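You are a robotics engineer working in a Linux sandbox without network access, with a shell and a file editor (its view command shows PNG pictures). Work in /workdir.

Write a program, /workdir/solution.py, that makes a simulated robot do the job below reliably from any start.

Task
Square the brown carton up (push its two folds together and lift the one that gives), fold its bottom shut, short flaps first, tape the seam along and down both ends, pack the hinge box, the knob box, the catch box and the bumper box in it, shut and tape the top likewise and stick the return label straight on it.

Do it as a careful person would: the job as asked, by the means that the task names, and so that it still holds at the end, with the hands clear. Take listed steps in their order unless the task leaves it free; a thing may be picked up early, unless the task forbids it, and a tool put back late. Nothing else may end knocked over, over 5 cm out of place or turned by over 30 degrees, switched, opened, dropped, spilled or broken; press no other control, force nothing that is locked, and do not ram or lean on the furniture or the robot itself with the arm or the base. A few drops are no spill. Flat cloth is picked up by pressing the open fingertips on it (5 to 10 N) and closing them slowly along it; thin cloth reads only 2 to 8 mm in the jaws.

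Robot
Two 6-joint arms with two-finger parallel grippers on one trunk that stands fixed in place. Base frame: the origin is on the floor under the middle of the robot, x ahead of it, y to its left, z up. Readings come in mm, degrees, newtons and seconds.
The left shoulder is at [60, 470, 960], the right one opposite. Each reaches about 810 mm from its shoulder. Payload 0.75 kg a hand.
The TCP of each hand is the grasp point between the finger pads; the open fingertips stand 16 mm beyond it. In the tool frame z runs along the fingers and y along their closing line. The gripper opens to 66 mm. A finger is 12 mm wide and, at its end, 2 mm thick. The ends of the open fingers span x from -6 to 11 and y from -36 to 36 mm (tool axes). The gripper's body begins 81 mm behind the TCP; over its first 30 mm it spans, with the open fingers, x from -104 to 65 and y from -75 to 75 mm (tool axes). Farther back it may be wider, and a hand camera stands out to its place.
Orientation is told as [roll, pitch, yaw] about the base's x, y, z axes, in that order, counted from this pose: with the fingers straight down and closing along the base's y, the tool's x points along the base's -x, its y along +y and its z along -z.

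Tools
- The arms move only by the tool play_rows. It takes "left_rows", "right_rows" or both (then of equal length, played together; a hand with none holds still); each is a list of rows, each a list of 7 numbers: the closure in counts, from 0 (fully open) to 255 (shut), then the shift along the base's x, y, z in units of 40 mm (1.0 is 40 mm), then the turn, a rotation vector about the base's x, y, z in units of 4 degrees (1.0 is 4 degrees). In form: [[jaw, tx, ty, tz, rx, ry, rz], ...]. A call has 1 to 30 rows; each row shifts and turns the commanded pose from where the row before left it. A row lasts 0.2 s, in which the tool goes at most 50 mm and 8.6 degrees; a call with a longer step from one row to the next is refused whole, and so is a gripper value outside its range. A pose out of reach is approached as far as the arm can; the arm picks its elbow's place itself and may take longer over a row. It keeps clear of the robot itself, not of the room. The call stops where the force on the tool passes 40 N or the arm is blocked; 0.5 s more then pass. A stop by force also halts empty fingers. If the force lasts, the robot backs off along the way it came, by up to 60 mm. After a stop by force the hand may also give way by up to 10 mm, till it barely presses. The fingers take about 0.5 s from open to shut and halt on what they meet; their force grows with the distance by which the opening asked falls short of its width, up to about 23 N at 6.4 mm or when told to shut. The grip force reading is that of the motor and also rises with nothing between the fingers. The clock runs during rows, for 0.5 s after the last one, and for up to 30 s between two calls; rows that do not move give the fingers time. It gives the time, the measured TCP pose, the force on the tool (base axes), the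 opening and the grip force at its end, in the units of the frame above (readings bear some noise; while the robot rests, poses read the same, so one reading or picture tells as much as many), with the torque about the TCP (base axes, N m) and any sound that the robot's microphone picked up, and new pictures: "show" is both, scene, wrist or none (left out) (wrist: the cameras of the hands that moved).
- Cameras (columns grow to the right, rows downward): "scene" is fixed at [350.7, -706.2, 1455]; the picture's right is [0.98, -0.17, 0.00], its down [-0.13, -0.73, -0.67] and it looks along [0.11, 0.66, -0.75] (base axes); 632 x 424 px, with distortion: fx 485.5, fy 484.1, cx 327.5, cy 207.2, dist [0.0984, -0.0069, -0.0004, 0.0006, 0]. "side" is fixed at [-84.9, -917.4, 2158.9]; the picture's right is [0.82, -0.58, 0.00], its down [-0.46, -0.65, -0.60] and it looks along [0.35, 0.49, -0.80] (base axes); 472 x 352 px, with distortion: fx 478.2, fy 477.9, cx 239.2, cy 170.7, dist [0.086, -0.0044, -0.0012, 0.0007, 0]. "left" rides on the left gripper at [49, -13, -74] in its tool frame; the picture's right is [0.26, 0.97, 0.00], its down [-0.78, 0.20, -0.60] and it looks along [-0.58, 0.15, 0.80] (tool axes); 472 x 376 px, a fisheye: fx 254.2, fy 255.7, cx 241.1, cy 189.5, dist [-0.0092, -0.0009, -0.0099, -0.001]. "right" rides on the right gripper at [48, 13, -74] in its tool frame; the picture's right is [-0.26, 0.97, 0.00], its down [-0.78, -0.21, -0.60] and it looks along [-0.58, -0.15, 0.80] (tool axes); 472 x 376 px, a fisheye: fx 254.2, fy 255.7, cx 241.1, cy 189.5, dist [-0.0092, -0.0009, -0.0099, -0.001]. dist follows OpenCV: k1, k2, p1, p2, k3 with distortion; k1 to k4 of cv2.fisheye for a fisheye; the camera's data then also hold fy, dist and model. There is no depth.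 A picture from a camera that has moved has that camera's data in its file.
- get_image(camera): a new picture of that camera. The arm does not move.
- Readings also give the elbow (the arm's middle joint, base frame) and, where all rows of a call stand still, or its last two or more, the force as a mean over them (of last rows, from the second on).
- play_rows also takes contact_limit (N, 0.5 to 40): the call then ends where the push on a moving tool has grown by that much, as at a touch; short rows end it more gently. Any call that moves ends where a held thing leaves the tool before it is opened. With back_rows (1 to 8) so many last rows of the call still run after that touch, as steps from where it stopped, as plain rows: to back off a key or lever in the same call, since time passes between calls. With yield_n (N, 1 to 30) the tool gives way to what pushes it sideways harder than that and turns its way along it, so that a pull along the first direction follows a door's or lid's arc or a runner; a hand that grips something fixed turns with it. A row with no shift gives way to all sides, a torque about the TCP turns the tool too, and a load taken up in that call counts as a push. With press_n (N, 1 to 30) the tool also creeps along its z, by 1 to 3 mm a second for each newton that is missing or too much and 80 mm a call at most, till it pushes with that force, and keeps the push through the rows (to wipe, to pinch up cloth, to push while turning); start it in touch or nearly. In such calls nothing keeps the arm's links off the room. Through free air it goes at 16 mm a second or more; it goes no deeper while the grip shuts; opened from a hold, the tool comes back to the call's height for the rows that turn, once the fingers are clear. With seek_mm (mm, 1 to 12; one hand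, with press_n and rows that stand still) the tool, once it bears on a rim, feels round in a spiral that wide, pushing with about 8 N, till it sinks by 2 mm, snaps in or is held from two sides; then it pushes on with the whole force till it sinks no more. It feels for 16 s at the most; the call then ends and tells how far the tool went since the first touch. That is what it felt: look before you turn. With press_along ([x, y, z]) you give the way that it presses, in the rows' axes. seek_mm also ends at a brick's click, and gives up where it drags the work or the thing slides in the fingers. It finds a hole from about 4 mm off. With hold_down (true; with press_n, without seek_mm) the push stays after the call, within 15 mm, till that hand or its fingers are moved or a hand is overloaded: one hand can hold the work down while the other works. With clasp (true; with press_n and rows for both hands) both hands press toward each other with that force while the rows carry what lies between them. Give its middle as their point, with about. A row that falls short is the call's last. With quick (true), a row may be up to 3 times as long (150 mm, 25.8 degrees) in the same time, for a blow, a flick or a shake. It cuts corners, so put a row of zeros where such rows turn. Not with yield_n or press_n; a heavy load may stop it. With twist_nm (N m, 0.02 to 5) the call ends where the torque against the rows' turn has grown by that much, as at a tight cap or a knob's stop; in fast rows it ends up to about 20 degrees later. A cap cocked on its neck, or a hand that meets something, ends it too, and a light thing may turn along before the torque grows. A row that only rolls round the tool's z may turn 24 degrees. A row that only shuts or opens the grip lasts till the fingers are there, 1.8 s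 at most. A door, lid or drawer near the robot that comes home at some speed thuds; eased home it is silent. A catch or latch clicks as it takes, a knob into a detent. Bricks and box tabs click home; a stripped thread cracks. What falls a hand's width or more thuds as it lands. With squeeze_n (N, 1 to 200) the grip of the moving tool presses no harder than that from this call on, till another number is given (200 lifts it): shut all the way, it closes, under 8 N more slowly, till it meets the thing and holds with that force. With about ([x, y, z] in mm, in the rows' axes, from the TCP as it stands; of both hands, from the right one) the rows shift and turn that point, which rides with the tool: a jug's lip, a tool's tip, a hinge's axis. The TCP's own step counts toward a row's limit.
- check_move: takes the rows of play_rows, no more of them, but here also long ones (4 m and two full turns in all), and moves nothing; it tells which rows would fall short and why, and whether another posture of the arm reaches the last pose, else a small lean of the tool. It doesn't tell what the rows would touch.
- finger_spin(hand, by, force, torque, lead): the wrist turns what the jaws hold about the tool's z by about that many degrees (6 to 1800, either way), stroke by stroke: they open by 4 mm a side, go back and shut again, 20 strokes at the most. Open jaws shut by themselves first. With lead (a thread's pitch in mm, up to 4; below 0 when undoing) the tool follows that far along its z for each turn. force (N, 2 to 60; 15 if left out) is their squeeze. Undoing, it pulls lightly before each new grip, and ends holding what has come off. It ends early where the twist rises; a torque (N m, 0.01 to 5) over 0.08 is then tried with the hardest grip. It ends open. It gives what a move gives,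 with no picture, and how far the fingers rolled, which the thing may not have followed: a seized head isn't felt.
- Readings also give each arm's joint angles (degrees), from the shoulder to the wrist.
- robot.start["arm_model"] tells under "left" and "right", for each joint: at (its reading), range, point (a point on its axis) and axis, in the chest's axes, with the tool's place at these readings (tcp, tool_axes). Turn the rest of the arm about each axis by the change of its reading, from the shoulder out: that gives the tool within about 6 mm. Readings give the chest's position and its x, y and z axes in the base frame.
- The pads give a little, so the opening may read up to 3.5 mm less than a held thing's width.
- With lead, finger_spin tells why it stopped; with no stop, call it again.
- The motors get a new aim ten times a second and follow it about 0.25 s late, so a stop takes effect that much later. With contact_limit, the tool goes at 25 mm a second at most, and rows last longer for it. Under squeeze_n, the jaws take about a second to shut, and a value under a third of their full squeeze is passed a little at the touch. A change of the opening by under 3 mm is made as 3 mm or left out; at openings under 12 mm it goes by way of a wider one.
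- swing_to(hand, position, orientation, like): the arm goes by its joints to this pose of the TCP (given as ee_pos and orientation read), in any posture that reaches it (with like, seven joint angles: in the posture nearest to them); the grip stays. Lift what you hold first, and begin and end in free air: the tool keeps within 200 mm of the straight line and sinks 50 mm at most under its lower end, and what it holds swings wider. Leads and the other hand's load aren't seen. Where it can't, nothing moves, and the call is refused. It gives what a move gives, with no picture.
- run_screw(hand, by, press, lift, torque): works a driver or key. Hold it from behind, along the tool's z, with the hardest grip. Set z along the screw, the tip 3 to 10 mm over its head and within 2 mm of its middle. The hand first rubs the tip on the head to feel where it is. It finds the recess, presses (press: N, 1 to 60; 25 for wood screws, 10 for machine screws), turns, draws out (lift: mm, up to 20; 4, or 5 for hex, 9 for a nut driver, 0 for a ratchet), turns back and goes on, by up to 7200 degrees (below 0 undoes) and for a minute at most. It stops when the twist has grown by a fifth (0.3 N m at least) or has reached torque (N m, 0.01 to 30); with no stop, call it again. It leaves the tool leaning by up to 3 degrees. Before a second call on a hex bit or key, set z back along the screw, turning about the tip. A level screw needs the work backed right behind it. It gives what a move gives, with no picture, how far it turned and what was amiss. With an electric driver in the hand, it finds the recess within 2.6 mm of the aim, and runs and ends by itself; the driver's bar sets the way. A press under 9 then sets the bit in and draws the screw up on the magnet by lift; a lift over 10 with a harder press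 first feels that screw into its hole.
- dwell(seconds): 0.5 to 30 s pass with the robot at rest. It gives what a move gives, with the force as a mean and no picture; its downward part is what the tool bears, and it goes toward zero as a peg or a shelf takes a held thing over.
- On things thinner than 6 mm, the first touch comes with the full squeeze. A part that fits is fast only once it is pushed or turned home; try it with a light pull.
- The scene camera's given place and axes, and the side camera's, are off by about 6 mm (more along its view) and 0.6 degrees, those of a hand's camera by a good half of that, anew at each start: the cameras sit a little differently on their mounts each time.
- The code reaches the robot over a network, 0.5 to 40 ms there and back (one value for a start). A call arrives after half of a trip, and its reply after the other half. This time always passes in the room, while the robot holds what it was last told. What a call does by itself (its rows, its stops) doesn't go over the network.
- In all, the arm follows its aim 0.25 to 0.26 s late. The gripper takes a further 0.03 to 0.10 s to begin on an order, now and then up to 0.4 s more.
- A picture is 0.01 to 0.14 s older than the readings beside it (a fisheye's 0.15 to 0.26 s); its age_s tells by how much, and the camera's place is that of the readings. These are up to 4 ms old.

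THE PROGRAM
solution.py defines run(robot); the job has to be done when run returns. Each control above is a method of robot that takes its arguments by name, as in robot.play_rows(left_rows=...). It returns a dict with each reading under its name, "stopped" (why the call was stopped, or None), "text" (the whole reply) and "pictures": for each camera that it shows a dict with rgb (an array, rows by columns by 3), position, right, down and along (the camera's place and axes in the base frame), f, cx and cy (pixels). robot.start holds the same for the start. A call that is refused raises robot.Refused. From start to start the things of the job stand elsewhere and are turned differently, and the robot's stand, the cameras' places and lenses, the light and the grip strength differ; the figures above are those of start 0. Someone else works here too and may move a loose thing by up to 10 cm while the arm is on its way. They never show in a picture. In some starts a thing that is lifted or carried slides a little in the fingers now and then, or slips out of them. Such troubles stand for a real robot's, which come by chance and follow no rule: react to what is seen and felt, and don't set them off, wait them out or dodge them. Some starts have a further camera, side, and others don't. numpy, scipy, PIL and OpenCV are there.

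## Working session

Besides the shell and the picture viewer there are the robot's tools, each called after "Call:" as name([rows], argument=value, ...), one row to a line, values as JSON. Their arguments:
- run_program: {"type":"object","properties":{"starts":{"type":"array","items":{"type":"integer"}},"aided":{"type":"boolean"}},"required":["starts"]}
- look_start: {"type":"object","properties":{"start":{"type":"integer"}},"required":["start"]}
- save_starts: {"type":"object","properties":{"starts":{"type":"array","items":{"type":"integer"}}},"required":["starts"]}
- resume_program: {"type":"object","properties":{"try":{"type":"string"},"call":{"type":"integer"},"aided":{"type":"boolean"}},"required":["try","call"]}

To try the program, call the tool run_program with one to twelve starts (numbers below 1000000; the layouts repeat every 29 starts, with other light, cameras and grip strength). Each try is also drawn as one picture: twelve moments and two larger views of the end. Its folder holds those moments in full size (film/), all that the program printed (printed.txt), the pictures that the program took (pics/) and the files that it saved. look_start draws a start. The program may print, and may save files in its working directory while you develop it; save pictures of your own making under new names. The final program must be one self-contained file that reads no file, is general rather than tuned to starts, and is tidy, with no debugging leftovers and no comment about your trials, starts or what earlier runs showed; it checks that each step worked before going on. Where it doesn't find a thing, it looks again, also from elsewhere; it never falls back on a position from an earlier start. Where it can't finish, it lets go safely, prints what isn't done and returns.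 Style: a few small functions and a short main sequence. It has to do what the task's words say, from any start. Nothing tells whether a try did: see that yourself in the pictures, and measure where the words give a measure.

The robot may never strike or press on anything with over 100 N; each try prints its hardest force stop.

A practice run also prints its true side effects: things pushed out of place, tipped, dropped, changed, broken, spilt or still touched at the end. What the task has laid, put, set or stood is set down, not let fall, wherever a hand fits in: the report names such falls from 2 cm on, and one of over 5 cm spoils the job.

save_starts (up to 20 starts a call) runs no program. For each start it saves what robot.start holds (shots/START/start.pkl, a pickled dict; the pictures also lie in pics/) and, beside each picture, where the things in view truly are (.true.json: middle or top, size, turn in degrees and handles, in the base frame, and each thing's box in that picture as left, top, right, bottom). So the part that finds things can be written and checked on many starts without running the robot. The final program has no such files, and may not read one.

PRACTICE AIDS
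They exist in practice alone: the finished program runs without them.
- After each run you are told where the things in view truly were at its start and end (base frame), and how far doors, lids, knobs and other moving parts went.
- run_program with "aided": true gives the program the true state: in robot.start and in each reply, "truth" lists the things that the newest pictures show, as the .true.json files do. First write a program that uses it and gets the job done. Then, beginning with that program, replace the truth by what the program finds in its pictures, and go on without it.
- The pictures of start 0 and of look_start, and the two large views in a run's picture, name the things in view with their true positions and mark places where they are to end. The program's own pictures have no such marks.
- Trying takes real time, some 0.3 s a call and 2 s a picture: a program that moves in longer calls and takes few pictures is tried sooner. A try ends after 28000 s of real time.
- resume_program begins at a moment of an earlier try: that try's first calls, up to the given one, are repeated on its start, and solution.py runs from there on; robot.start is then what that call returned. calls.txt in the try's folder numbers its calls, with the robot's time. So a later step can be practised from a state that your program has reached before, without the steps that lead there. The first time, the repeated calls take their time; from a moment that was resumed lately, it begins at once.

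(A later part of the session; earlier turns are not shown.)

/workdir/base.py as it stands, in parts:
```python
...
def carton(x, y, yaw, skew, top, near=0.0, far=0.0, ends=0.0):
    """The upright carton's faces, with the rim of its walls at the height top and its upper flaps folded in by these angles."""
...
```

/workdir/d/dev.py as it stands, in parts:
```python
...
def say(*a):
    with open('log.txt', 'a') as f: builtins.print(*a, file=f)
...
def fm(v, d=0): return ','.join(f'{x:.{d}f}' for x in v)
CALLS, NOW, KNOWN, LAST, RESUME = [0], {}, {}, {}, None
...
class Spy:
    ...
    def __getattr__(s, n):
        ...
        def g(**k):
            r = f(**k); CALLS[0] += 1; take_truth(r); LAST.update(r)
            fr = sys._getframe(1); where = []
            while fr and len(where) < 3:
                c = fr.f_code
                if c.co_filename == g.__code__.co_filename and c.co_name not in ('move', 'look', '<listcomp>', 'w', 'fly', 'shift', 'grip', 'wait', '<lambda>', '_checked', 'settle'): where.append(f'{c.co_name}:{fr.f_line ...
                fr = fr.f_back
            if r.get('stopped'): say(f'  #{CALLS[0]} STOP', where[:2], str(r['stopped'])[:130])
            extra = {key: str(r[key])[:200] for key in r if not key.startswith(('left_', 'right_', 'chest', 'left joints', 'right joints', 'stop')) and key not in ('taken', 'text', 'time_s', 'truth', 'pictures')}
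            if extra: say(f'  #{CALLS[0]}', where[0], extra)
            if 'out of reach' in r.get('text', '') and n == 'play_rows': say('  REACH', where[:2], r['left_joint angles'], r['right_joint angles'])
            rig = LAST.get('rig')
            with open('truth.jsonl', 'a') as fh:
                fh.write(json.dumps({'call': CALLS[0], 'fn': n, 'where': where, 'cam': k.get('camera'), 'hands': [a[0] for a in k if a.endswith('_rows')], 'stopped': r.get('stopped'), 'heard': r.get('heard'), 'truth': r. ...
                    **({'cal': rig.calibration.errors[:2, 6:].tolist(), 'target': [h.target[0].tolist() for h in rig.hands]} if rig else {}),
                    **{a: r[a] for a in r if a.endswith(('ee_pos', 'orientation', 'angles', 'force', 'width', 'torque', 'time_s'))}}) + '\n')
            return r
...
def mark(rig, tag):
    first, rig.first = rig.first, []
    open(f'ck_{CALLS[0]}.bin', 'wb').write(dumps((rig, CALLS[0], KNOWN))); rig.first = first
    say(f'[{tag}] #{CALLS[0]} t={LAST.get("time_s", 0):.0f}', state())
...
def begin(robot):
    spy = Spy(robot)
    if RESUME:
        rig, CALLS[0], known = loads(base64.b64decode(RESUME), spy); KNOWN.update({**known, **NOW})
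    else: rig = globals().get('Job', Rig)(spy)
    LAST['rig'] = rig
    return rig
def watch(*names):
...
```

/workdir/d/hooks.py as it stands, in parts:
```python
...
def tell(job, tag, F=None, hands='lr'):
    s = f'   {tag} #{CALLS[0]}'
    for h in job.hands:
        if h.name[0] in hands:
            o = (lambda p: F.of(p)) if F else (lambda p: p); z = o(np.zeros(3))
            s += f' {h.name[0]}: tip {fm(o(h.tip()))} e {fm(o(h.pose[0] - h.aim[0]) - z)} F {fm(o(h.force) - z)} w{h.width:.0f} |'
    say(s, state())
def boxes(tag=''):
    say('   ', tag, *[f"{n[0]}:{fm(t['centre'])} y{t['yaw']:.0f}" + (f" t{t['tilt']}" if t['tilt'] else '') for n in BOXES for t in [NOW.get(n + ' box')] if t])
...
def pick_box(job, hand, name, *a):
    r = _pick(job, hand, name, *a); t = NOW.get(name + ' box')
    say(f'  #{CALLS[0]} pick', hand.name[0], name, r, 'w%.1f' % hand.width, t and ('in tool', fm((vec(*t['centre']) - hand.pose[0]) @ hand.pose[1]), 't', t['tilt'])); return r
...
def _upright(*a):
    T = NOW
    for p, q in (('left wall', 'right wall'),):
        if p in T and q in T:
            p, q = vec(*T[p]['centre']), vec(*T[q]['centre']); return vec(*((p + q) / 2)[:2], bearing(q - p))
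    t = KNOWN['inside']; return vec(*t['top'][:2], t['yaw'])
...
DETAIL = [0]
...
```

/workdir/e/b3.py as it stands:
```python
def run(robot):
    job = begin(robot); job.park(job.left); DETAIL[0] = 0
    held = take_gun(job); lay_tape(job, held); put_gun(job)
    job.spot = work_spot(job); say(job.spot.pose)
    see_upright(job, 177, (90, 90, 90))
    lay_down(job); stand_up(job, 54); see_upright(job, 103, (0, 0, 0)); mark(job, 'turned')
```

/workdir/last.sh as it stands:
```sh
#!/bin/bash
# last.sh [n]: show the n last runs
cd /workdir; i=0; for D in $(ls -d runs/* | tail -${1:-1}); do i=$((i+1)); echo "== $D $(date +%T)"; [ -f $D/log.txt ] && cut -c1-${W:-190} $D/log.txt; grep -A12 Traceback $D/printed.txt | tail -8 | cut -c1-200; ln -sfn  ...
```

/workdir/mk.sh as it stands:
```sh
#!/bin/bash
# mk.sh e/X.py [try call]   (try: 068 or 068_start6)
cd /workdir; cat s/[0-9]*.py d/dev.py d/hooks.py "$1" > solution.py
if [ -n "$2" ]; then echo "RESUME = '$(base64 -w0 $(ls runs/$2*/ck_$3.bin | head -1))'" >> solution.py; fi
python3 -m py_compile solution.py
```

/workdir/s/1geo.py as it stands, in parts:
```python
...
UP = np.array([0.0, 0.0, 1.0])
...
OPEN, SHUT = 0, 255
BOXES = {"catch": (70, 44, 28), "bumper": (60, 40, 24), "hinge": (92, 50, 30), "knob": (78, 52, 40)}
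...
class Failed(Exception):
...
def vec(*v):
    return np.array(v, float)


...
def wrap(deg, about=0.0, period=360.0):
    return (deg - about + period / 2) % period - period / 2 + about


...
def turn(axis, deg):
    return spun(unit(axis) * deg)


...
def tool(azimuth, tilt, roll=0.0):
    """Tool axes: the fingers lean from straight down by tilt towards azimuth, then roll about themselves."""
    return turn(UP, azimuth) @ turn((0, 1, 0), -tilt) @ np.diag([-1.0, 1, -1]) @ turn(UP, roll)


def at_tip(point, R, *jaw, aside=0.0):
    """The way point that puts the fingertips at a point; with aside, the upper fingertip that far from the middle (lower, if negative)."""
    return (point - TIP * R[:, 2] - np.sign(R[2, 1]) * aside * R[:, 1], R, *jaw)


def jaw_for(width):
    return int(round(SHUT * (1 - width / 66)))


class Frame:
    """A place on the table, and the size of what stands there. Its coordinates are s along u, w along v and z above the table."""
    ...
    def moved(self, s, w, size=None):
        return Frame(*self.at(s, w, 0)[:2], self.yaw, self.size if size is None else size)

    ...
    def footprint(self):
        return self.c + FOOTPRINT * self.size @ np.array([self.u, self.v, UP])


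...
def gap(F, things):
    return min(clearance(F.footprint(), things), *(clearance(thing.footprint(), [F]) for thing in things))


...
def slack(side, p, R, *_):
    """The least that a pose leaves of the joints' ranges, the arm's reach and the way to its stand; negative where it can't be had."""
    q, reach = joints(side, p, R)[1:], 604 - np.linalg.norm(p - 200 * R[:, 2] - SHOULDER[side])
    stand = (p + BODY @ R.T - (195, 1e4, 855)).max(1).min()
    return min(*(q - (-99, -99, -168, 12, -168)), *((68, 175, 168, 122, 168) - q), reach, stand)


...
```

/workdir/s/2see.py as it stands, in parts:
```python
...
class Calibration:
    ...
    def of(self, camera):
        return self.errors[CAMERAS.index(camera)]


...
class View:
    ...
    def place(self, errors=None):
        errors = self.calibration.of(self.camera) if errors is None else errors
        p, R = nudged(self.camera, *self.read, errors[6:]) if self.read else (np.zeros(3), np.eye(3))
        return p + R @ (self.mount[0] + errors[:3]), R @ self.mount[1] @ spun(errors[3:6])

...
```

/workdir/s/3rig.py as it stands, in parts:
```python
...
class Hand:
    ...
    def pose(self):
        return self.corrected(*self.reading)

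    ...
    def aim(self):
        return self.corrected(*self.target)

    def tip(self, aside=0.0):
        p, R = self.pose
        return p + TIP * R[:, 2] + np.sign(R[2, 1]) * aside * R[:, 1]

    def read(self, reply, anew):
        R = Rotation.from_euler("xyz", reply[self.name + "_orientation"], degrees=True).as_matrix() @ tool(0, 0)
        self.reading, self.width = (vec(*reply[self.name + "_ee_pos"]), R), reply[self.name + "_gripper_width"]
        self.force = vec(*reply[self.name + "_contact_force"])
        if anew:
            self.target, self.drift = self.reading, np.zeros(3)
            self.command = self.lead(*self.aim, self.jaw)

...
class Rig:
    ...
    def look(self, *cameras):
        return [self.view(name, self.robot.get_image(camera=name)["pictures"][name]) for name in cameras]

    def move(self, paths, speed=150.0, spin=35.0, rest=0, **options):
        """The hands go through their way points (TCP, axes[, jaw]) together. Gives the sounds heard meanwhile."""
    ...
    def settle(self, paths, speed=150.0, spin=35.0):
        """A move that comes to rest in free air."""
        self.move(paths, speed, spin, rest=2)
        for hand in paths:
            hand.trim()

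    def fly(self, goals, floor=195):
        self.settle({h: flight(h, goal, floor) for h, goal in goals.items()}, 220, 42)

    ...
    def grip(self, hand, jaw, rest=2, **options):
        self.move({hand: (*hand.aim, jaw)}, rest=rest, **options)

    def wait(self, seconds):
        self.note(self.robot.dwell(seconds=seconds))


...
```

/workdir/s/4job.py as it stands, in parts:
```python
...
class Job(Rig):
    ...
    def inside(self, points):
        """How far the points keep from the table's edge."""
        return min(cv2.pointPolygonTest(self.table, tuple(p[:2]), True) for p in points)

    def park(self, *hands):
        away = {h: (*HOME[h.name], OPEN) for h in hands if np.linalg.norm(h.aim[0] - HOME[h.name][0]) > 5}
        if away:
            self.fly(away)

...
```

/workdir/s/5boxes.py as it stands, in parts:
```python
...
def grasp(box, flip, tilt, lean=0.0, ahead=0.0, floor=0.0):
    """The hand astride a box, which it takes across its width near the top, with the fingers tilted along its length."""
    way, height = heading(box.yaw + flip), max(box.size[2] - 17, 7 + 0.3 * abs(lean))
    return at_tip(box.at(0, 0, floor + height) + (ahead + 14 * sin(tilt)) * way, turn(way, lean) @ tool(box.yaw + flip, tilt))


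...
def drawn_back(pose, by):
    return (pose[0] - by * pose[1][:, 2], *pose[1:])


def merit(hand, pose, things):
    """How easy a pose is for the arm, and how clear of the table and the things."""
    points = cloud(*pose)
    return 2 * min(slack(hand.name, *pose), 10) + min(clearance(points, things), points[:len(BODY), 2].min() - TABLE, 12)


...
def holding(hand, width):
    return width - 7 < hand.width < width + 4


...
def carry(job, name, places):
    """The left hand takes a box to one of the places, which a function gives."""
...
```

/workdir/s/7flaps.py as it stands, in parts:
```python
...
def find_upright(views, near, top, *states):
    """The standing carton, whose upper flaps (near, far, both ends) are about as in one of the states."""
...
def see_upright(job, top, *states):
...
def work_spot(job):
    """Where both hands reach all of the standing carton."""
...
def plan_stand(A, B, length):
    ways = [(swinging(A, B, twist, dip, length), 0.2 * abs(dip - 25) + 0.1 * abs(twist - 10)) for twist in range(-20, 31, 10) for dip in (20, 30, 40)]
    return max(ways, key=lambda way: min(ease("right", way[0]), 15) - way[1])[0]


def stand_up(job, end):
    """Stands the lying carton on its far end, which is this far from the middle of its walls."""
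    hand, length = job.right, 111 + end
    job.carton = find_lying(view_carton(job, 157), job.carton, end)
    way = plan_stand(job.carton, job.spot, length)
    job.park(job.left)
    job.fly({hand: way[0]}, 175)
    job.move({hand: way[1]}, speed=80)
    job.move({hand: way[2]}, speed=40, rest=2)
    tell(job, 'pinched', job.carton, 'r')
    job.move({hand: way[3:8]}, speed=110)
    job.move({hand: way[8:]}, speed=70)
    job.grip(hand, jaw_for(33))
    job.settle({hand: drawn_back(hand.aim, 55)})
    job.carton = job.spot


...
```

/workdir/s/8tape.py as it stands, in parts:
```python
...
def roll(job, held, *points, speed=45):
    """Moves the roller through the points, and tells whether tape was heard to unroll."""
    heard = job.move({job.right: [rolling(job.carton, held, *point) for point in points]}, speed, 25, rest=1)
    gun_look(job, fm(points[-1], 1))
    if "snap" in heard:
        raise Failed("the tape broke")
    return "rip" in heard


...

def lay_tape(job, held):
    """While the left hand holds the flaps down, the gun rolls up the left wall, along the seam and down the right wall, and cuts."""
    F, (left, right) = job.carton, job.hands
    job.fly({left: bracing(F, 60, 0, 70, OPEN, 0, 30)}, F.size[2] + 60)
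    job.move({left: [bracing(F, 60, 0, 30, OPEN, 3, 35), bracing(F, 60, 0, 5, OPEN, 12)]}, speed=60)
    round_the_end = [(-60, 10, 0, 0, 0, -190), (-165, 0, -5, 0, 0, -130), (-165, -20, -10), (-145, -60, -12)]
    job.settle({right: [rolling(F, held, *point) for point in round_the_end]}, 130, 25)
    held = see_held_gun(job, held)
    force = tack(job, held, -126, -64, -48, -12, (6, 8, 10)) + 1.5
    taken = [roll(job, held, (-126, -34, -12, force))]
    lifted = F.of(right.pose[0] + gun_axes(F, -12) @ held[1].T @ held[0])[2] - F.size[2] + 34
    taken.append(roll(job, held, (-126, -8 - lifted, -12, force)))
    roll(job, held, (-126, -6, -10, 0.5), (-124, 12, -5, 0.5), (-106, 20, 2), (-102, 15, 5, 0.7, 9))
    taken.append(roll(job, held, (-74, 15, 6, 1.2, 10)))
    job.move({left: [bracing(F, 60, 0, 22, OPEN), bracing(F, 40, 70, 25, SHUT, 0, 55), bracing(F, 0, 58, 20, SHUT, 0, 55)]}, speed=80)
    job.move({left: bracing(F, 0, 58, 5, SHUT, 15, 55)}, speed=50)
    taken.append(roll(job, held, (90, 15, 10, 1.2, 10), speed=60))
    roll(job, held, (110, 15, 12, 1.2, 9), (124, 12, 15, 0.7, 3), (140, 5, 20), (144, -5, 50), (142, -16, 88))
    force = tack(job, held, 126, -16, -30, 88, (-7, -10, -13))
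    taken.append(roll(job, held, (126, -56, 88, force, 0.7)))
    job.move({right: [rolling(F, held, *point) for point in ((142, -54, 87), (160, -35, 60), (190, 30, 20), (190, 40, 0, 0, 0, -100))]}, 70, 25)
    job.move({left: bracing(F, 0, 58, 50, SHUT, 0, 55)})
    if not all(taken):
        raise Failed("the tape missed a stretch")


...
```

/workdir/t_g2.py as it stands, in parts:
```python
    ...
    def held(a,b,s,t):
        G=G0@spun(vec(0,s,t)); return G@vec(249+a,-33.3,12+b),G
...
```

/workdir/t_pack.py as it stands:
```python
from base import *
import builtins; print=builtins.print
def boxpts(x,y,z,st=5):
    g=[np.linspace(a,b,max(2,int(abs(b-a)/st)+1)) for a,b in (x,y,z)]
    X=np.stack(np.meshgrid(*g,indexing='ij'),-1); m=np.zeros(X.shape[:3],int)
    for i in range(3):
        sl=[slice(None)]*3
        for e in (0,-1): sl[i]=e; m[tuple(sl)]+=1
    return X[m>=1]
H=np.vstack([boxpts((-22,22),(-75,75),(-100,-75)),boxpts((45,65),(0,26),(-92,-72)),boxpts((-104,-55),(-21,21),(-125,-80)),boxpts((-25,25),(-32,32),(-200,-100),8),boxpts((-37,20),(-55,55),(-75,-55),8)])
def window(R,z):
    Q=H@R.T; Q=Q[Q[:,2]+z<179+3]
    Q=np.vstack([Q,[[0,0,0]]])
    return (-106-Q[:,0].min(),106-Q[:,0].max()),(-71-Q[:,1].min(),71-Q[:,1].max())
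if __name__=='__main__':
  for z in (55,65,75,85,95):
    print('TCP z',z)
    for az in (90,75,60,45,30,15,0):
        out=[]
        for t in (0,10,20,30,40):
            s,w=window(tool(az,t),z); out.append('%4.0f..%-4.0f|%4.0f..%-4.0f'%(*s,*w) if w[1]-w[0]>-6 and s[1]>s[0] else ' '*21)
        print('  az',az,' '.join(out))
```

```bash
cd /workdir; python3 - <<'E'
s=open('s/8tape.py').read()
s=s.replace('''    roll(job, held, (-126, -6, -10, 0.5), (-124, 12, -5, 0.5), (-106, 20, 2), (-102, 15, 5, 0.7, 9))
''','''    mount_top(job, held)
''')
s=s.replace('''def lay_tape(''','''def mount_top(job, held):
    """Lifts the roller from the left wall over the edge, and sets it down on the seam."""
    for extra in (0, 12):
        roll(job, held, (-126, -6, -10, 0.5), (-124, 14 + extra, -5, 0.5))
        roll(job, held, (-106, 21 + extra, 2))
        roll(job, held, (-102, 15, 5, 0.7, 9))
        p, R = job.right.pose
        say('   on top', fm(job.carton.of(p + R @ held[0]) - job.carton.size[2] * UP))
        if job.carton.of(p + R @ held[0])[2] > job.carton.size[2] + 2:
            return
    raise Failed("the roller does not get over the carton's edge")


def lay_tape(''')
open('s/8tape.py','w').write(s)
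E
sed -i 's/DETAIL\[0\] = 0/DETAIL[0] = 1/' e/b3.py
sed -i "s/if extra: say/if extra and set(extra) != {'heard'} or extra and extra['heard'].replace('rip', '').strip(', '): say/" d/dev.py
sed -i 's/    gun_look(job, fm(points\[-1\], 1))/    gun_look(job, fm(points[-1]) + " " + heard)/' s/8tape.py
./mk.sh e/b3.py 080_start16 152
```

```text
(no output)
```

Call:
resume_program(try="080_start16", call=152, aided=true)

```text
start 16: the program ran to its end; ended at 467 s after 75 calls; force stops 0; side effects: none; picture: runs/087_start16/film.png
truly, at the start (base frame, mm): brown carton middle [363.0, -314.0, 742.0], turned -68.0 degrees; hinge box middle [572.0, -130.0, 755.0], turned 54.0 degrees; brown carton inside top [322.0, -331.0, 818.0], turned -68.0 degrees; knob box middle [420.0, -51.0, 760.0], turned 133.0 degrees; catch box middle [406.0, 128.0, 754.0], turned -17.0 degrees; bumper box middle [292.0, -99.0, 752.0], turned 52.0 degrees; return label middle [530.0, 22.0, 815.0], turned -102.0 degrees; brown carton left wall middle [350.0, -282.0, 748.0], turned to 2.0 degrees (shut 90.0, open 0.0); brown carton left bottom flap middle [271.0, -314.0, 748.0], turned to 0.0 degrees (shut 90.0, open 0.0); brown carton front bottom flap middle [281.0, -348.0, 742.0], turned to 0.0 degrees (shut 90.0, open 0.0); brown carton back wall middle [420.0, -453.0, 751.0], turned to 178.0 degrees (shut 90.0, open 0.0); brown carton left top flap middle [428.0, -249.0, 748.0], turned to 0.0 degrees (shut 90.0, open 0.0); brown carton front top flap middle [445.0, -280.0, 742.0], turned to 0.0 degrees (shut 90.0, open 0.0); brown carton back bottom flap middle [338.0, -487.0, 751.0], turned to 0.0 degrees (shut 90.0, open 0.0); brown carton back top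 flap middle [503.0, -419.0, 751.0], turned to 0.0 degrees (shut 90.0, open 0.0); brown carton right wall middle [434.0, -486.0, 744.0], turned to 2.0 degrees (shut 90.0, open 0.0)
truly, at the end (base frame, mm): brown carton middle [426.0, -18.0, 792.0], turned -51.0 degrees; hinge box middle [557.0, 192.0, 755.0], turned 90.0 degrees; knob box middle [377.0, 191.0, 760.0], turned 90.0 degrees; catch box middle [287.0, 197.0, 754.0], turned 89.0 degrees; bumper box middle [468.0, 209.0, 752.0], turned -90.0 degrees; return label middle [530.0, 22.0, 815.0], turned -102.0 degrees; brown carton left top flap middle [298.0, 17.0, 877.0], turned to 1.4 degrees (shut 90.0, open 0.0); brown carton back top flap middle [310.0, -121.0, 881.0], turned to -1.5 degrees (shut 90.0, open 0.0); brown carton front top flap middle [425.0, -19.0, 881.0], turned to 1.7 degrees (shut 90.0, open 0.0); brown carton left wall middle [297.0, 18.0, 792.0], turned to 87.5 degrees (shut 90.0, open 0.0); brown carton right top flap middle [439.0, -155.0, 877.0], turned to -0.0 degrees (shut 90.0, open 0.0); brown carton back wall middle [311.0, -120.0, 792.0], turned to 92.5 degrees (shut 90.0, open 0.0); brown carton left bottom flap middle [323.0, -11.0, 747.0], turned to 91.7 degrees (shut 90.0, open 0.0); brown carton right wall middle [439.0, -156.0, 792.0], turned to 87.5 degrees (shut 90.0, open 0.0); brown carton back bottom flap middle [340.0, -96.0, 742.0], turned to 90.2 degrees (shut 90.0, open 0.0); brown carton right bottom flap middle [414.0, -127.0, 747.0], turned to 92.3 degrees (shut 90.0, open 0.0)
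truly, parts that move: brown carton left wall turns from 90 (shut) to 0 (open) degrees: 2 at the start, 2 to 87.9 on the way, 87.5 at the end; brown carton left bottom flap turns from 90 (shut) to 0 (open) degrees: 0 at the start, 0 to 94.8 on the way, 91.7 at the end; brown carton front bottom flap turns from 90 (shut) to 0 (open) degrees: 0 at the start, 0 to 90.5 on the way, 90.3 at the end; brown carton back wall turns from 90 (shut) to 0 (open) degrees: 178 at the start, 92.1 to 178 on the way, 92.5 at the end; brown carton left top flap turns from 90 (shut) to 0 (open) degrees: 0 at the start, 0 to 2 on the way, 1.4 at the end; brown carton front top flap turns from 90 (shut) to 0 (open) degrees: 0 at the start, -26.2 to 12.7 on the way, 1.7 at the end; brown carton back bottom flap turns from 90 (shut) to 0 (open) degrees: 0 at the start, 0 to 90.5 on the way, 90.2 at the end; brown carton back top flap turns from 90 (shut) to 0 (open) degrees: 0 at the start, -1.6 to 1.3 on the way, -1.5 at the end
```

```bash
cd /workdir; W=150 ./last.sh | sed 's/ Kbf=90 fbf=90 lbf=95//'
```

```text
== runs/087_start16 00:29:32
  #155_1 gun  413,-706,6 err 11,2,1 0.98/96 
   held -1.1,3.6,2.9,0.1 0.94/109 182,-33,166
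[take_gun] #162 t=345  Kbf=53 fbf=53 lbf=95 lw=88 rbf=95 carton:315,-179,866 y-44 t90 inside:368,-125,911 y-44
   held 0.5,-1.4,-0.3,0.0 0.96/112 183,-33,166
   -126,-48,-12,6 rip #168 roller -126,6,-42 pitch -9 side -0 yaw -1 in hand 188,4,164 F -5,1,-7 w24.1  lw=88 rbf=95 -4,-6,0
   -126,-34,-12,8 rip #170 roller -126,1,-28 pitch -8 side -1 yaw -3 in hand 192,15,160 F -1,-4,-7 w25.3  lw=88 rbf=95 -4,-6,0
   -126,-19,-12,8 rip #172 roller -125,-2,-13 pitch -8 side -2 yaw -3 in hand 195,18,157 F -3,-4,-7 w25.8  lw=88 rbf=95 -4,-6,0
   -124,14,-5,0  #174 roller -118,6,14 pitch -5 side 0 yaw -0 in hand 188,-30,167 F -2,2,-6 w21.8  lw=88 rbf=95 -4,-7,0
   -106,21,2  #176 roller -108,4,21 pitch 3 side 0 yaw -0 in hand 188,-31,166 F -3,7,0 w21.8  lw=88 rbf=95 -4,-7,0
   -102,15,5,1,9 rip #178 roller -105,-3,13 pitch 6 side -1 yaw -2 in hand 189,-31,165 F -3,5,7 w21.8  lw=88 rbf=95 -4,-7,0
   on top -101,-6,17
   -74,15,6,1,10 rip #180 roller -73,-4,13 pitch 6 side -1 yaw -2 in hand 189,-31,165 F -3,4,9 w21.8  lw=88 rbf=95 -4,-7,0
   90,15,10,1,10 rip, rip, rip #184 roller 96,-0,13 pitch 9 side 0 yaw -0 in hand 190,-30,165 F -2,-4,4 w21.8  lw=88 rbf=95 -4,-7
   142,-16,88  #187 roller 134,5,-8 pitch 87 side -0 yaw -1 in hand 190,-34,166 F -10,-6,-1 w21.8  lw=88 rbf=95 -4,-7,0
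   126,-30,88,-7 rip #189 roller 125,2,-12 pitch 89 side -1 yaw -3 in hand 188,-39,168 F -0,-5,-1 w21.8  lw=88 rbf=95 -4,-6,0
   126,-56,88,-7,1 rip #191 roller 125,0,-43 pitch 88 side -1 yaw -2 in hand 189,-38,167 F 6,-3,-2 w21.8  lw=88 rbf=95 -4,-6,0
  #192 lay_tape:20 {'heard': 'snap'}
[lay_tape] #194 t=405  lw=88 rbf=95 carton:315,-179,866 y-44 t90 inside:368,-124,911 y-44
[put_gun] #198 t=418  lw=88 rbf=95 carton:315,-179,866 y-44 t90 inside:368,-124,911 y-44
[370. -70. -50.]
  #203_2 upright  375,-122,-45 err 4,4,-0 0.92/316 -1,177,88,87,83
   clasped #206 l: tip -112,-48,132 e -7,-10,-2 F -13,4,-0 w0 | r: tip 119,-46,130 e 20,-3,-0 F 9,2,-1 w0 |  lw=88 rbf=95 carton:
   lifted #207 l: tip -112,-50,194 e -7,-12,-5 F -5,-2,-5 w0 | r: tip 119,-44,195 e 20,-1,-0 F 6,0,-4 w0 |  Kbf=90 fbf=90 lbf=94 lw=88 rbf=94 carton:3
   laid #208 l: tip -113,-44,122 e -8,-6,-4 F -7,1,3 w0 | r: tip 118,-46,123 e 19,-2,1 F 8,2,2 w0 |  Kbf=90 fbf=90 lbf=94 ltf=2 lw=88 rbf=94 carton:33
[lay_down] #209 t=439  Kbf=90 fbf=90 lbf=93 lw=88 rbf=94 carton:338,-159,895 y-45 t180
  #214_3 lying  344,-158,-44 err 6,1,1 0.86/180 92
   pinched #218 r: tip 9,-94,177 e -1,4,6 F 1,1,0 w5 |  Kbf=90 fbf=90 ftf=-26 lw=88 rbf=94 carton:343,-153,895 y-45 t180
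[stand_up] #222 t=463  fbf=90 ftf=2 lw=88 rbf=92 carton:426,-18,792 y-51 t90 inside:366,-66,748 y-51
  #227_4 upright  373,-64,-49 err 5,5,1 0.96/232 1,103,-2,2,1
[turned] #227 t=467  Kbf=90 ftf=2 lbf=92 lw=88 rbf=92 carton:426,-18,792 y-51 t90
```

View /workdir/runs/087_start16/film.png

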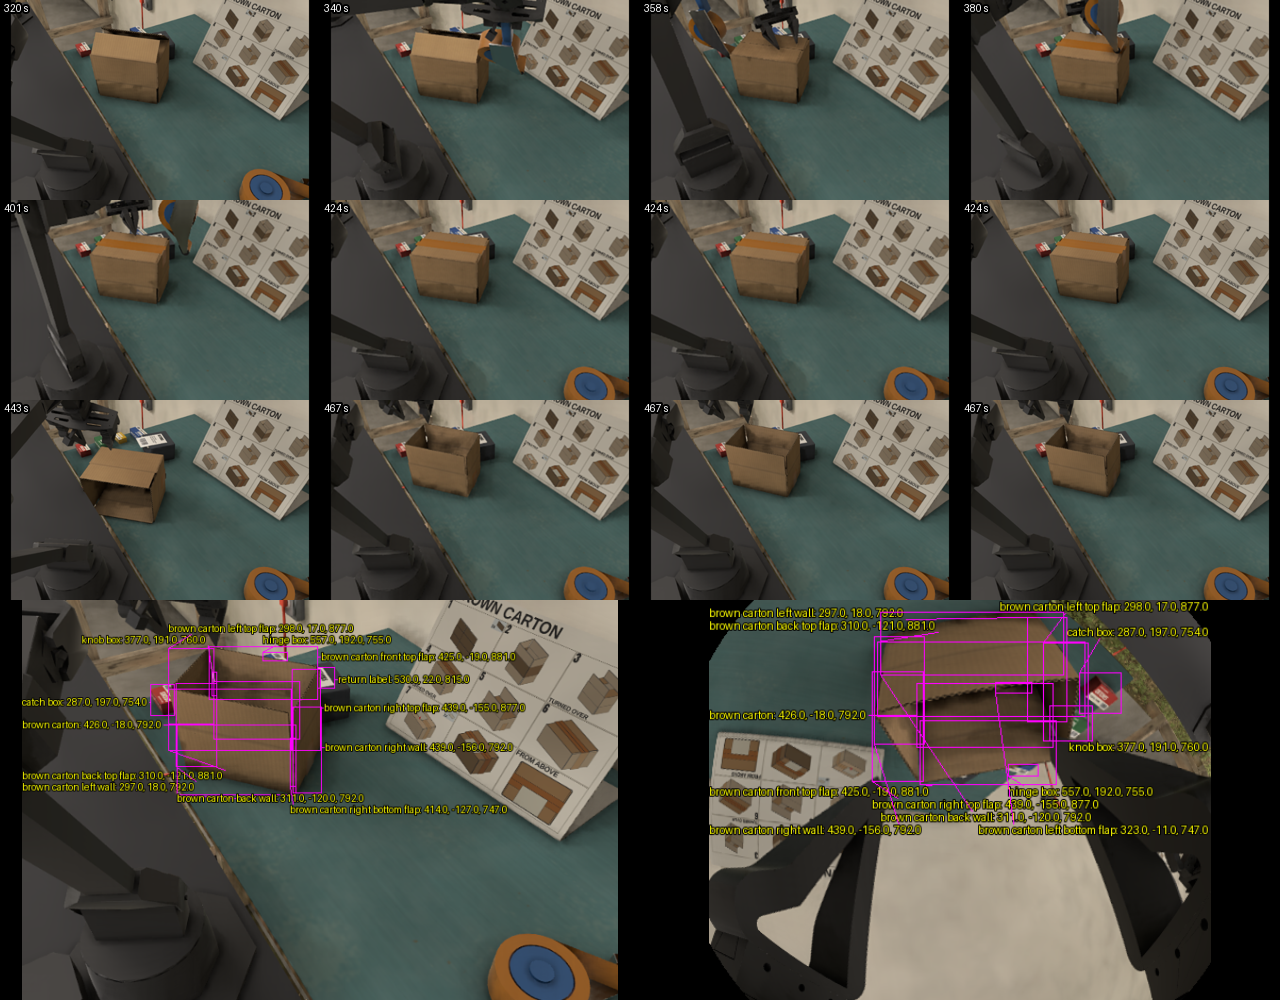

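```bash
cd /workdir; sed -n 275,330p src/lib.py | cut -c1-240; cat t_pack2.py | head -60
```

```text
        g=np.sign(push); P=lambda s,z,lean: at_tip(F.at(s,27,z-d[2]),turn(F.v,-g*lean)@tool(F.yaw+90,19),SHUT)
        rig.grip(R,SHUT)
        rig.move(right=[P(-g*8,52,0),P(-g*8,17,5),P(g*25,17,20),P(push,17,25)],speed=70,show='wrist'); tellbox(rig,n,'pushed',F); flaps(rig,'  ',F)
        rig.move(right=[P(g*20,25,15),P(0,60,0)],speed=100)
    rig.move(right=W(0,190),show='wrist'); tellbox(rig,n,'out',F); flaps(rig,'  ',F)
    rig.move(right=(vec(380,-200,1010),tool(40,20)),speed=200)
from t_pack import *
def margins(R,p,far=46):
    Q=H@R.T+p; low=Q[Q[:,2]<182]
    ends=(low[:,0].min()+106,106-low[:,0].max()); near=low[:,1].min()+71
    a=np.radians(far); d=Q[:,1:]-(71,103); along=d@(np.sin(a),np.cos(a)); out=d@(np.cos(a),-np.sin(a))
    m=np.where(Q[:,2]<103,71-Q[:,1],np.where(along<80,-out,99)).min()
    return np.round([*ends,near,m,Q[:,2].min()])
for t in (10,15,20,25,30):
    for w in (20,28,36): print('place tilt',t,'w',w,margins(tool(90,t),vec(0,w,36)))
for t in (10,15,20):
  for lam in (20,25,30,35):
    R=turn((0,1,0),-lam)@tool(90,t); print('push tilt',t,'lean',lam,margins(R,vec(58,20,17)-16*R[:,2]))
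```

```bash
cd /workdir; cat > s/8pack.py <<'E'


# ---------------------------------------------------------------- packing

FLOOR, RIM, TILT = 7.5, 103, 20
OPEN_TOP = (0, -46, 0)
# For each box: how far ahead of its middle it is taken, where along the carton it is set down, and where to its near side is pushed.
STOWING = {"catch": (9, 26, 64), "bumper": (6, -26, -68), "hinge": (18, -28, -18), "knob": (16, 24, None)}


def open_wide(job):
    """The right hand holds the near wall while the left bends the far flap outwards, so that a hand fits in."""
    F, (left, right) = job.carton, job.hands
    bending = lambda *points: [at_tip(F.at(0, w, RIM + up), turn(F.u, -lean) @ tool(F.yaw, 32), SHUT) for w, up, lean in points]
    R = max((tool(F.yaw + 90, 4, roll) for roll in (90, -90)), key=lambda R: slack("right", F.at(0, -74, RIM), R))
    job.fly({left: bending((52, 100, 10))[0], right: (F.at(0, -79, RIM + 110), R, OPEN)}, RIM + 100)
    job.move({right: (F.at(0, -74, RIM + 9), R)}, speed=100)
    job.grip(right, SHUT)
    tell(job, 'pinched', F)
    job.move({left: bending((52, 62, 10), (80, 58, 10), (112, 44, 18), (132, 18, 25), (135, 0, 25))}, speed=55)
    job.wait(6)
    tell(job, 'out', F)
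    job.settle({left: bending((120, 40, 25), (95, 110, 20))}, 100)
    job.grip(right, jaw_for(33))
    job.settle({right: drawn_back(right.aim, 105)})


def taking(name, box, floor=0.0):
    """The right hand's grasp of a box for packing."""
    return grasp(box, 180 * (abs(wrap(box.yaw - 55)) > 90), TILT, 0, STOWING[name][0], floor)


def handy(job, name, F):
    """How well the right hand can take a box from this place."""
    carton = job.carton.moved(0, 25, (227, 207, RIM + 76))
    things = [carton, *job.things(job.boxes[name], job.carton)]
    return merit(job.right, taking(name, F), things) + 2 * min(gap(F, things) - 10, 0) + 2 * min(job.inside(F.footprint()[[0, 4, -5, -1]]) - 8, 0)


def handing_places(job, name):
    places = [Frame(x, y, yaw, job.boxes[name].size) for x in range(290, 480, 15) for y in range(40, 150, 10) for yaw in (40, 55, 70)]
    return sorted(((handy(job, name, F) - 0.01 * np.linalg.norm(F.pose - (350, 90, 60)), F) for F in places), key=lambda place: -place[0])[:20]


def stow(job, name):
    """Lowers the held box into the carton, lets it go on the floor and pushes it aside. False if it has left the fingers."""
    hand, size, (ahead, s, push) = job.right, job.boxes[name].size, STOWING[name]

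    def at(s, up):
        F = job.carton
        return taking(name, Frame(*F.at(s, 31 - ahead, 0)[:2], F.yaw + 90, size), FLOOR + up)
    job.fly({hand: at(0, 205)}, 215)
    job.carton = find_upright(job.look("right", *job.fixed), job.carton, RIM, OPEN_TOP)
    F = job.carton
    job.settle({hand: at(0, 190)})
    inbox(job, name, 'over')
    if not holding(hand, size[1]):
        return False
    job.settle({hand: [at(0, 110), at(0.3 * s, 62), at(s, 48)]}, 90)
    inbox(job, name, 'in')
    job.move({hand: at(s, -2)}, speed=50, rest=1)
    inbox(job, name, 'down')
    job.grip(hand, jaw_for(min(size[1] + 10, 66)))
    job.move({hand: at(s, 32)}, speed=80)
    inbox(job, name, 'free')
    if push:
        way = np.sign(s)
        track = [(-8 * way, 52, 0), (-8 * way, 17, 5), ((push - 8 * way) / 2, 17, 20), (push, 17, 25), (push - 12 * way, 25, 20), (0, 60, 0)]
        job.grip(hand, SHUT)
        job.move({hand: [at_tip(F.at(s, 27, z), turn(F.v, -way * lean) @ tool(F.yaw + 90, TILT)) for s, z, lean in track]}, speed=70)
        inbox(job, name, 'pushed')
    job.settle({hand: [at(0, 70), at(0, 190)]})
    inbox(job, name, 'out')
    return True


def pack_box(job, name):
    """The left hand brings a box to where the right hand takes it."""
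    for _ in range(6):
        if handy(job, name, job.boxes[name]) < handing_places(job, name)[0][0] - 12:
            carry(job, name, lambda: handing_places(job, name))
        job.park(job.left)
        if pick_box(job, job.right, name, lambda box: taking(name, box), 195) and stow(job, name):
            del job.boxes[name]
            return
    raise Failed(f"the {name} box could not be packed")
E
python3 - <<'E'
s=open('/workdir/s/7flaps.py').read()
s=s.replace("def stand_up(job, end):","def stand_up(job, end, spot):").replace("plan_stand(job.carton, job.spot, length)","plan_stand(job.carton, spot, length)").replace("    job.carton = job.spot\n","    job.carton = job.spot = spot\n")
open('/workdir/s/7flaps.py','w').write(s)
E
cat >> d/hooks.py <<'E'
watch('open_wide', 'pack_box')
def inbox(job, name, tag):
    if not DETAIL[0]: return
    job.look('right'); F = job.carton
    try: T = _upright(); T = Frame(*T[:2], wrap(T[2], -45, 180))
    except Exception: T = F
    h = job.right
    say(f'   {tag} #{CALLS[0]} tip', fm(F.of(h.tip())), 'e', fm(F.of(h.pose[0]) - F.of(h.aim[0])), 'w%.0f' % h.width, 'dF', fm(F.of(T.c)[:2]), '%.0f' % (T.yaw - F.yaw),
        *[f"{n[0]}:{fm(T.of(vec(*t['centre'])) - BOXES[n][2] / 2 * UP)} y{wrap(t['yaw'] - T.yaw - 90, 0, 180):.0f}" + (f" t{t['tilt']}" if t['tilt'] else '') for n in BOXES for t in [NOW.get(n + ' box')] if t and abs(T.of(vec(*t['centre']))[:2]).max() < 115],
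        *[f"{n[0]}={t['now']:.0f}" for n, t in NOW.items() if 'top flap' in n and abs(t['now']) > 3])
E
cat > e/b4.py <<'E'
def run(robot):
    job = begin(robot); DETAIL[0] = 1
    work = work_spot(job); stand_up(job, 54, work.moved(68, -32)); see_upright(job, 103, (0, 0, 0))
    open_wide(job); see_upright(job, 103, OPEN_TOP); mark(job, 'wide')
    for name in BOXES: pack_box(job, name)
E
./mk.sh e/b4.py 087_start16 209
```

```text
(no output)
```

Call:
resume_program(try="087_start16", call=209, aided=true)

```text
start 16: the program ran to its end; ended at 745 s after 183 calls; force stops 0; side effects: none; picture: runs/088_start16/film.png
truly, at the start (base frame, mm): brown carton middle [363.0, -314.0, 742.0], turned -68.0 degrees; hinge box middle [572.0, -130.0, 755.0], turned 54.0 degrees; brown carton inside top [322.0, -331.0, 818.0], turned -68.0 degrees; knob box middle [420.0, -51.0, 760.0], turned 133.0 degrees; catch box middle [406.0, 128.0, 754.0], turned -17.0 degrees; bumper box middle [292.0, -99.0, 752.0], turned 52.0 degrees; return label middle [530.0, 22.0, 815.0], turned -102.0 degrees; brown carton left wall middle [350.0, -282.0, 748.0], turned to 2.0 degrees (shut 90.0, open 0.0); brown carton left bottom flap middle [271.0, -314.0, 748.0], turned to 0.0 degrees (shut 90.0, open 0.0); brown carton front bottom flap middle [281.0, -348.0, 742.0], turned to 0.0 degrees (shut 90.0, open 0.0); brown carton back wall middle [420.0, -453.0, 751.0], turned to 178.0 degrees (shut 90.0, open 0.0); brown carton left top flap middle [428.0, -249.0, 748.0], turned to 0.0 degrees (shut 90.0, open 0.0); brown carton front top flap middle [445.0, -280.0, 742.0], turned to 0.0 degrees (shut 90.0, open 0.0); brown carton back bottom flap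 middle [338.0, -487.0, 751.0], turned to 0.0 degrees (shut 90.0, open 0.0); brown carton back top flap middle [503.0, -419.0, 751.0], turned to 0.0 degrees (shut 90.0, open 0.0); brown carton right wall middle [434.0, -486.0, 744.0], turned to 2.0 degrees (shut 90.0, open 0.0)
truly, at the end (base frame, mm): brown carton middle [452.0, -85.0, 792.0], turned -51.0 degrees; hinge box middle [387.0, -99.0, 762.0], turned 42.0 degrees; brown carton inside top [393.0, -133.0, 748.0], turned -51.0 degrees; knob box middle [424.0, -142.0, 766.0], turned -140.0 degrees; catch box middle [472.0, -180.0, 761.0], turned -133.0 degrees; bumper box middle [365.0, -50.0, 759.0], turned 34.0 degrees; return label middle [530.0, 22.0, 815.0], turned -102.0 degrees; brown carton front top flap middle [475.0, -66.0, 868.0], turned to -50.0 degrees (shut 90.0, open 0.0); brown carton back top flap middle [337.0, -187.0, 881.0], turned to -1.2 degrees (shut 90.0, open 0.0); brown carton left top flap middle [325.0, -50.0, 877.0], turned to 1.4 degrees (shut 90.0, open 0.0); brown carton right top flap middle [466.0, -222.0, 877.0], turned to -0.1 degrees (shut 90.0, open 0.0); brown carton back wall middle [338.0, -187.0, 792.0], turned to 92.5 degrees (shut 90.0, open 0.0); brown carton right wall middle [466.0, -222.0, 792.0], turned to 87.5 degrees (shut 90.0, open 0.0); brown carton left wall middle [324.0, -49.0, 792.0], turned to 87.5 degrees (shut 90.0, open 0.0); brown carton front bottom flap middle [423.0, -109.0, 742.0], turned to 90.2 degrees (shut 90.0, open 0.0); brown carton left bottom flap middle [350.0, -78.0, 746.0], turned to 89.8 degrees (shut 90.0, open 0.0)
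truly, parts that move: brown carton left wall turns from 90 (shut) to 0 (open) degrees: 2 at the start, 2 to 87.9 on the way, 87.5 at the end; brown carton left bottom flap turns from 90 (shut) to 0 (open) degrees: 0 at the start, 0 to 94.8 on the way, 89.8 at the end; brown carton front bottom flap turns from 90 (shut) to 0 (open) degrees: 0 at the start, 0 to 90.5 on the way, 90.2 at the end; brown carton back wall turns from 90 (shut) to 0 (open) degrees: 178 at the start, 92.1 to 178 on the way, 92.5 at the end; brown carton left top flap turns from 90 (shut) to 0 (open) degrees: 0 at the start, 0 to 2 on the way, 1.4 at the end; brown carton front top flap turns from 90 (shut) to 0 (open) degrees: 0 at the start, -88 to 12.6 on the way, -50 at the end; brown carton back bottom flap turns from 90 (shut) to 0 (open) degrees: 0 at the start, 0 to 90.5 on the way, 90 at the end; brown carton back top flap turns from 90 (shut) to 0 (open) degrees: 0 at the start, -2.6 to 1.3 on the way, -1.2 at the end
```

```bash
cd /workdir; W=170 ./last.sh | sed 's/ [Kflr]bf=9.//g'
```

```text
== runs/088_start16 00:42:50
  #214_1 lying  344,-158,-44 err 6,1,1 0.85/175 92
   pinched #218 r: tip 9,-95,177 e -2,4,6 F 0,0,0 w5 |  ftf=-26 lw=88 carton:342,-153,895 y-45 t180
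[stand_up] #222 t=463  ftf=2 lw=88 carton:444,-91,792 y-51 t90
  #227_2 upright  393,-138,-50 err 7,4,1 0.97/236 1,103,-2,2,1
  #228 !! hands (8, 6) slack (10, 'l', 6)
   pinched #230 l: tip 1,56,210 e 1,4,7 F -1,1,-0 w0 | r: tip -1,-72,97 e -0,1,1 F -0,1,7 w3 |  Ktf=-2 ftf=2 lw=88 carton:451,-85,794 y-51 t90
   out #232 l: tip 5,117,110 e 5,-18,7 F 0,-3,8 w0 | r: tip -0,-71,97 e -0,2,1 F -0,1,6 w3 |  Ktf=-3 ftf=-88 lw=88 carton:452,-85,792 y-51 t90
[open_wide] #235 t=491  ftf=-50 lw=88 carton:452,-85,792 y-51 t90
  #240_3 upright  401,-131,-49 err 7,5,2 0.96/249 2,103,-1,-49,0
[wide] #240 t=495  ftf=-50 lw=88 carton:452,-85,792 y-51 t90
  #247 pick l catch True w43.2 ('in tool', '-6,-3,14', 't', 1)
[carry catch] #251 t=518  ftf=-50 lw=88 carton:452,-85,792 y-51 t90
  #258 pick r catch True w43.2 ('in tool', '14,-2,6', 't', 0)
  #262_6 upright  399,-132,-49 err 5,4,2 0.91/179 1,103,1,-53,1
   over #264 tip 1,35,209 e 1,-1,0 w43 dF -1,-6 -2 c:3,22,196 y1 f=-50
   in #266 tip 23,36,68 e -3,0,1 w43 dF -4,-6 -2 c:27,24,55 y1 f=-50
   down #268 tip 26,36,19 e 0,1,2 w43 dF -0,-6 -2 c:27,25,7 y1 f=-50
   free #271 tip 27,38,52 e 1,2,1 w54 dF -3,-6 -2 c:28,25,6 y1 t6 f=-50
   pushed #274 tip 1,28,60 e 1,1,-0 w0 dF -0,-6 -2 c:83,31,7 y9 f=-50
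   out #276 tip 0,38,209 e 0,2,0 w0 dF -0,-6 -2 c:83,31,7 y9 f=-50
[pack_box catch] #276 t=553  ftf=-50 lw=88 carton:452,-85,792 y-51 t90 inside:393,-133,748 y-51
  #283 pick l bumper True w38.1 ('in tool', '-10,-2,11', 't', 1)
[carry bumper] #287 t=576  ftf=-50 lw=88 carton:452,-85,792 y-51 t90 inside:393,-133,748 y-51
  #294 pick r bumper True w39.1 ('in tool', '11,-2,6', 't', 1)
  #298_9 upright  400,-132,-49 err 5,4,2 0.92/184 1,103,1,-53,1
   over #300 tip -0,36,205 e -0,1,1 w38 dF -0,-6 -2 c:83,31,7 y9 b:2,27,197 y1 t1 f=-50
   in #302 tip -27,34,62 e -1,-2,-1 w38 dF -4,-6 -2 c:86,32,7 y9 b:-23,24,54 y1 f=-50
   down #304 tip -28,37,15 e -2,1,3 w38 dF -0,-6 -2 c:83,31,7 y9 b:-27,28,7 y2 t1 f=-50
   free #307 tip -28,38,47 e -2,3,0 w50 dF -4,-6 -2 c:86,32,7 y9 b:-23,27,6 y2 t7 f=-50
   pushed #310 tip -1,31,62 e -1,4,2 w0 dF -0,-6 -2 c:83,31,7 y9 b:-83,31,7 y-7 f=-50
   out #312 tip -1,38,205 e -1,3,1 w0 dF -0,-6 -2 c:83,31,7 y9 b:-83,31,7 y-7 f=-50
[pack_box bumper] #312 t=612  ftf=-50 lw=88 carton:452,-85,792 y-51 t90 inside:393,-133,748 y-51
  #315_10 box hinge 558,202,90 err 1,10,-0 0.99/73 
  #320 pick l hinge False w66.0 ('in tool', '-6,62,79', 't', 0)
  #323 pick l hinge False w66.0 ('in tool', '6,-66,147', 't', 0)
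  #326_12 box hinge 623,206,271 err 1,10,1 0.98/62 
  #330 pick l hinge True w51.3 ('in tool', '-5,-3,16', 't', 0)
[carry hinge] #334 t=658  ftf=-50 lw=88 carton:452,-85,792 y-51 t90 inside:393,-133,748 y-51
  #341 pick r hinge True w49.5 ('in tool', '22,-2,3', 't', 0)
  #345_14 upright  401,-132,-49 err 6,4,2 0.87/170 1,103,1,-53,1
   over #347 tip -2,35,210 e -2,-1,-0 w50 dF -1,-7 -2 c:83,31,7 y9 b:-83,31,7 y-7 h:-0,15,198 y-0 f=-50
   in #349 tip -28,34,68 e -0,-1,-0 w50 dF -1,-7 -2 c:83,31,7 y9 b:-83,31,7 y-7 h:-27,13,56 y1 t1 f=-50
   down #351 tip -29,37,21 e -1,2,2 w50 dF -1,-7 -2 c:83,31,7 y9 b:-83,31,7 y-7 h:-28,18,8 y1 f=-50
   free #354 tip -29,40,56 e -1,4,3 w60 dF -4,-7 -2 c:86,32,7 y9 b:-81,31,7 y-7 h:-23,17,6 y1 t6 f=-50
   pushed #357 tip -2,32,63 e -2,5,3 w0 dF -1,-7 -2 c:83,31,7 y9 b:-85,31,7 y-5 h:-33,17,7 y3 t8 f=-50
   out #359 tip -0,39,214 e -0,4,3 w0 dF -1,-7 -2 c:83,31,7 y9 b:-85,31,7 y-5 h:-33,17,7 y3 t8 f=-50
[pack_box hinge] #359 t=692  ftf=-50 lw=88 carton:452,-85,792 y-51 t90 inside:393,-133,748 y-51
  #366 pick l knob True w51.3 ('in tool', '-7,-2,21', 't', 1)
[carry knob] #370 t=714  ftf=-50 lw=88 carton:452,-85,792 y-51 t90 inside:393,-133,748 y-51
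  #377 pick r knob True w51.3 ('in tool', '22,-2,10', 't', 0)
  #381_17 upright  400,-132,-49 err 5,4,1 0.86/170 2,103,0,-53,1
   over #383 tip -2,35,223 e -2,-1,2 w51 dF -1,-6 -1 c:83,31,7 y9 b:-85,31,7 y-5 h:-33,17,7 y3 t8 k:0,15,199 y1 f=-50
   in #385 tip 24,35,80 e 0,-0,2 w51 dF -4,-6 -2 c:86,32,7 y9 b:-82,30,7 y-5 h:-30,17,7 y3 t8 k:28,17,56 y1 f=-50
   down #387 tip 25,36,31 e 1,0,2 w51 dF -1,-6 -1 c:83,31,7 y9 b:-85,31,7 y-5 h:-33,17,7 y3 t8 k:26,18,7 y1 f=-50
   free #390 tip 25,38,63 e 0,2,0 w62 dF -4,-6 -2 c:86,32,7 y8 b:-82,30,7 y-5 h:-30,17,7 y3 t8 k:27,18,6 y1 t5 f=-50
   out #392 tip -1,37,220 e -1,1,-0 w62 dF -1,-6 -1 c:83,31,7 y8 b:-85,31,7 y-5 h:-33,17,7 y3 t8 k:23,18,6 y1 t5 f=-50
[pack_box knob] #392 t=744  ftf=-50 lw=88 carton:452,-85,792 y-51 t90 inside:393,-133,748 y-51
```

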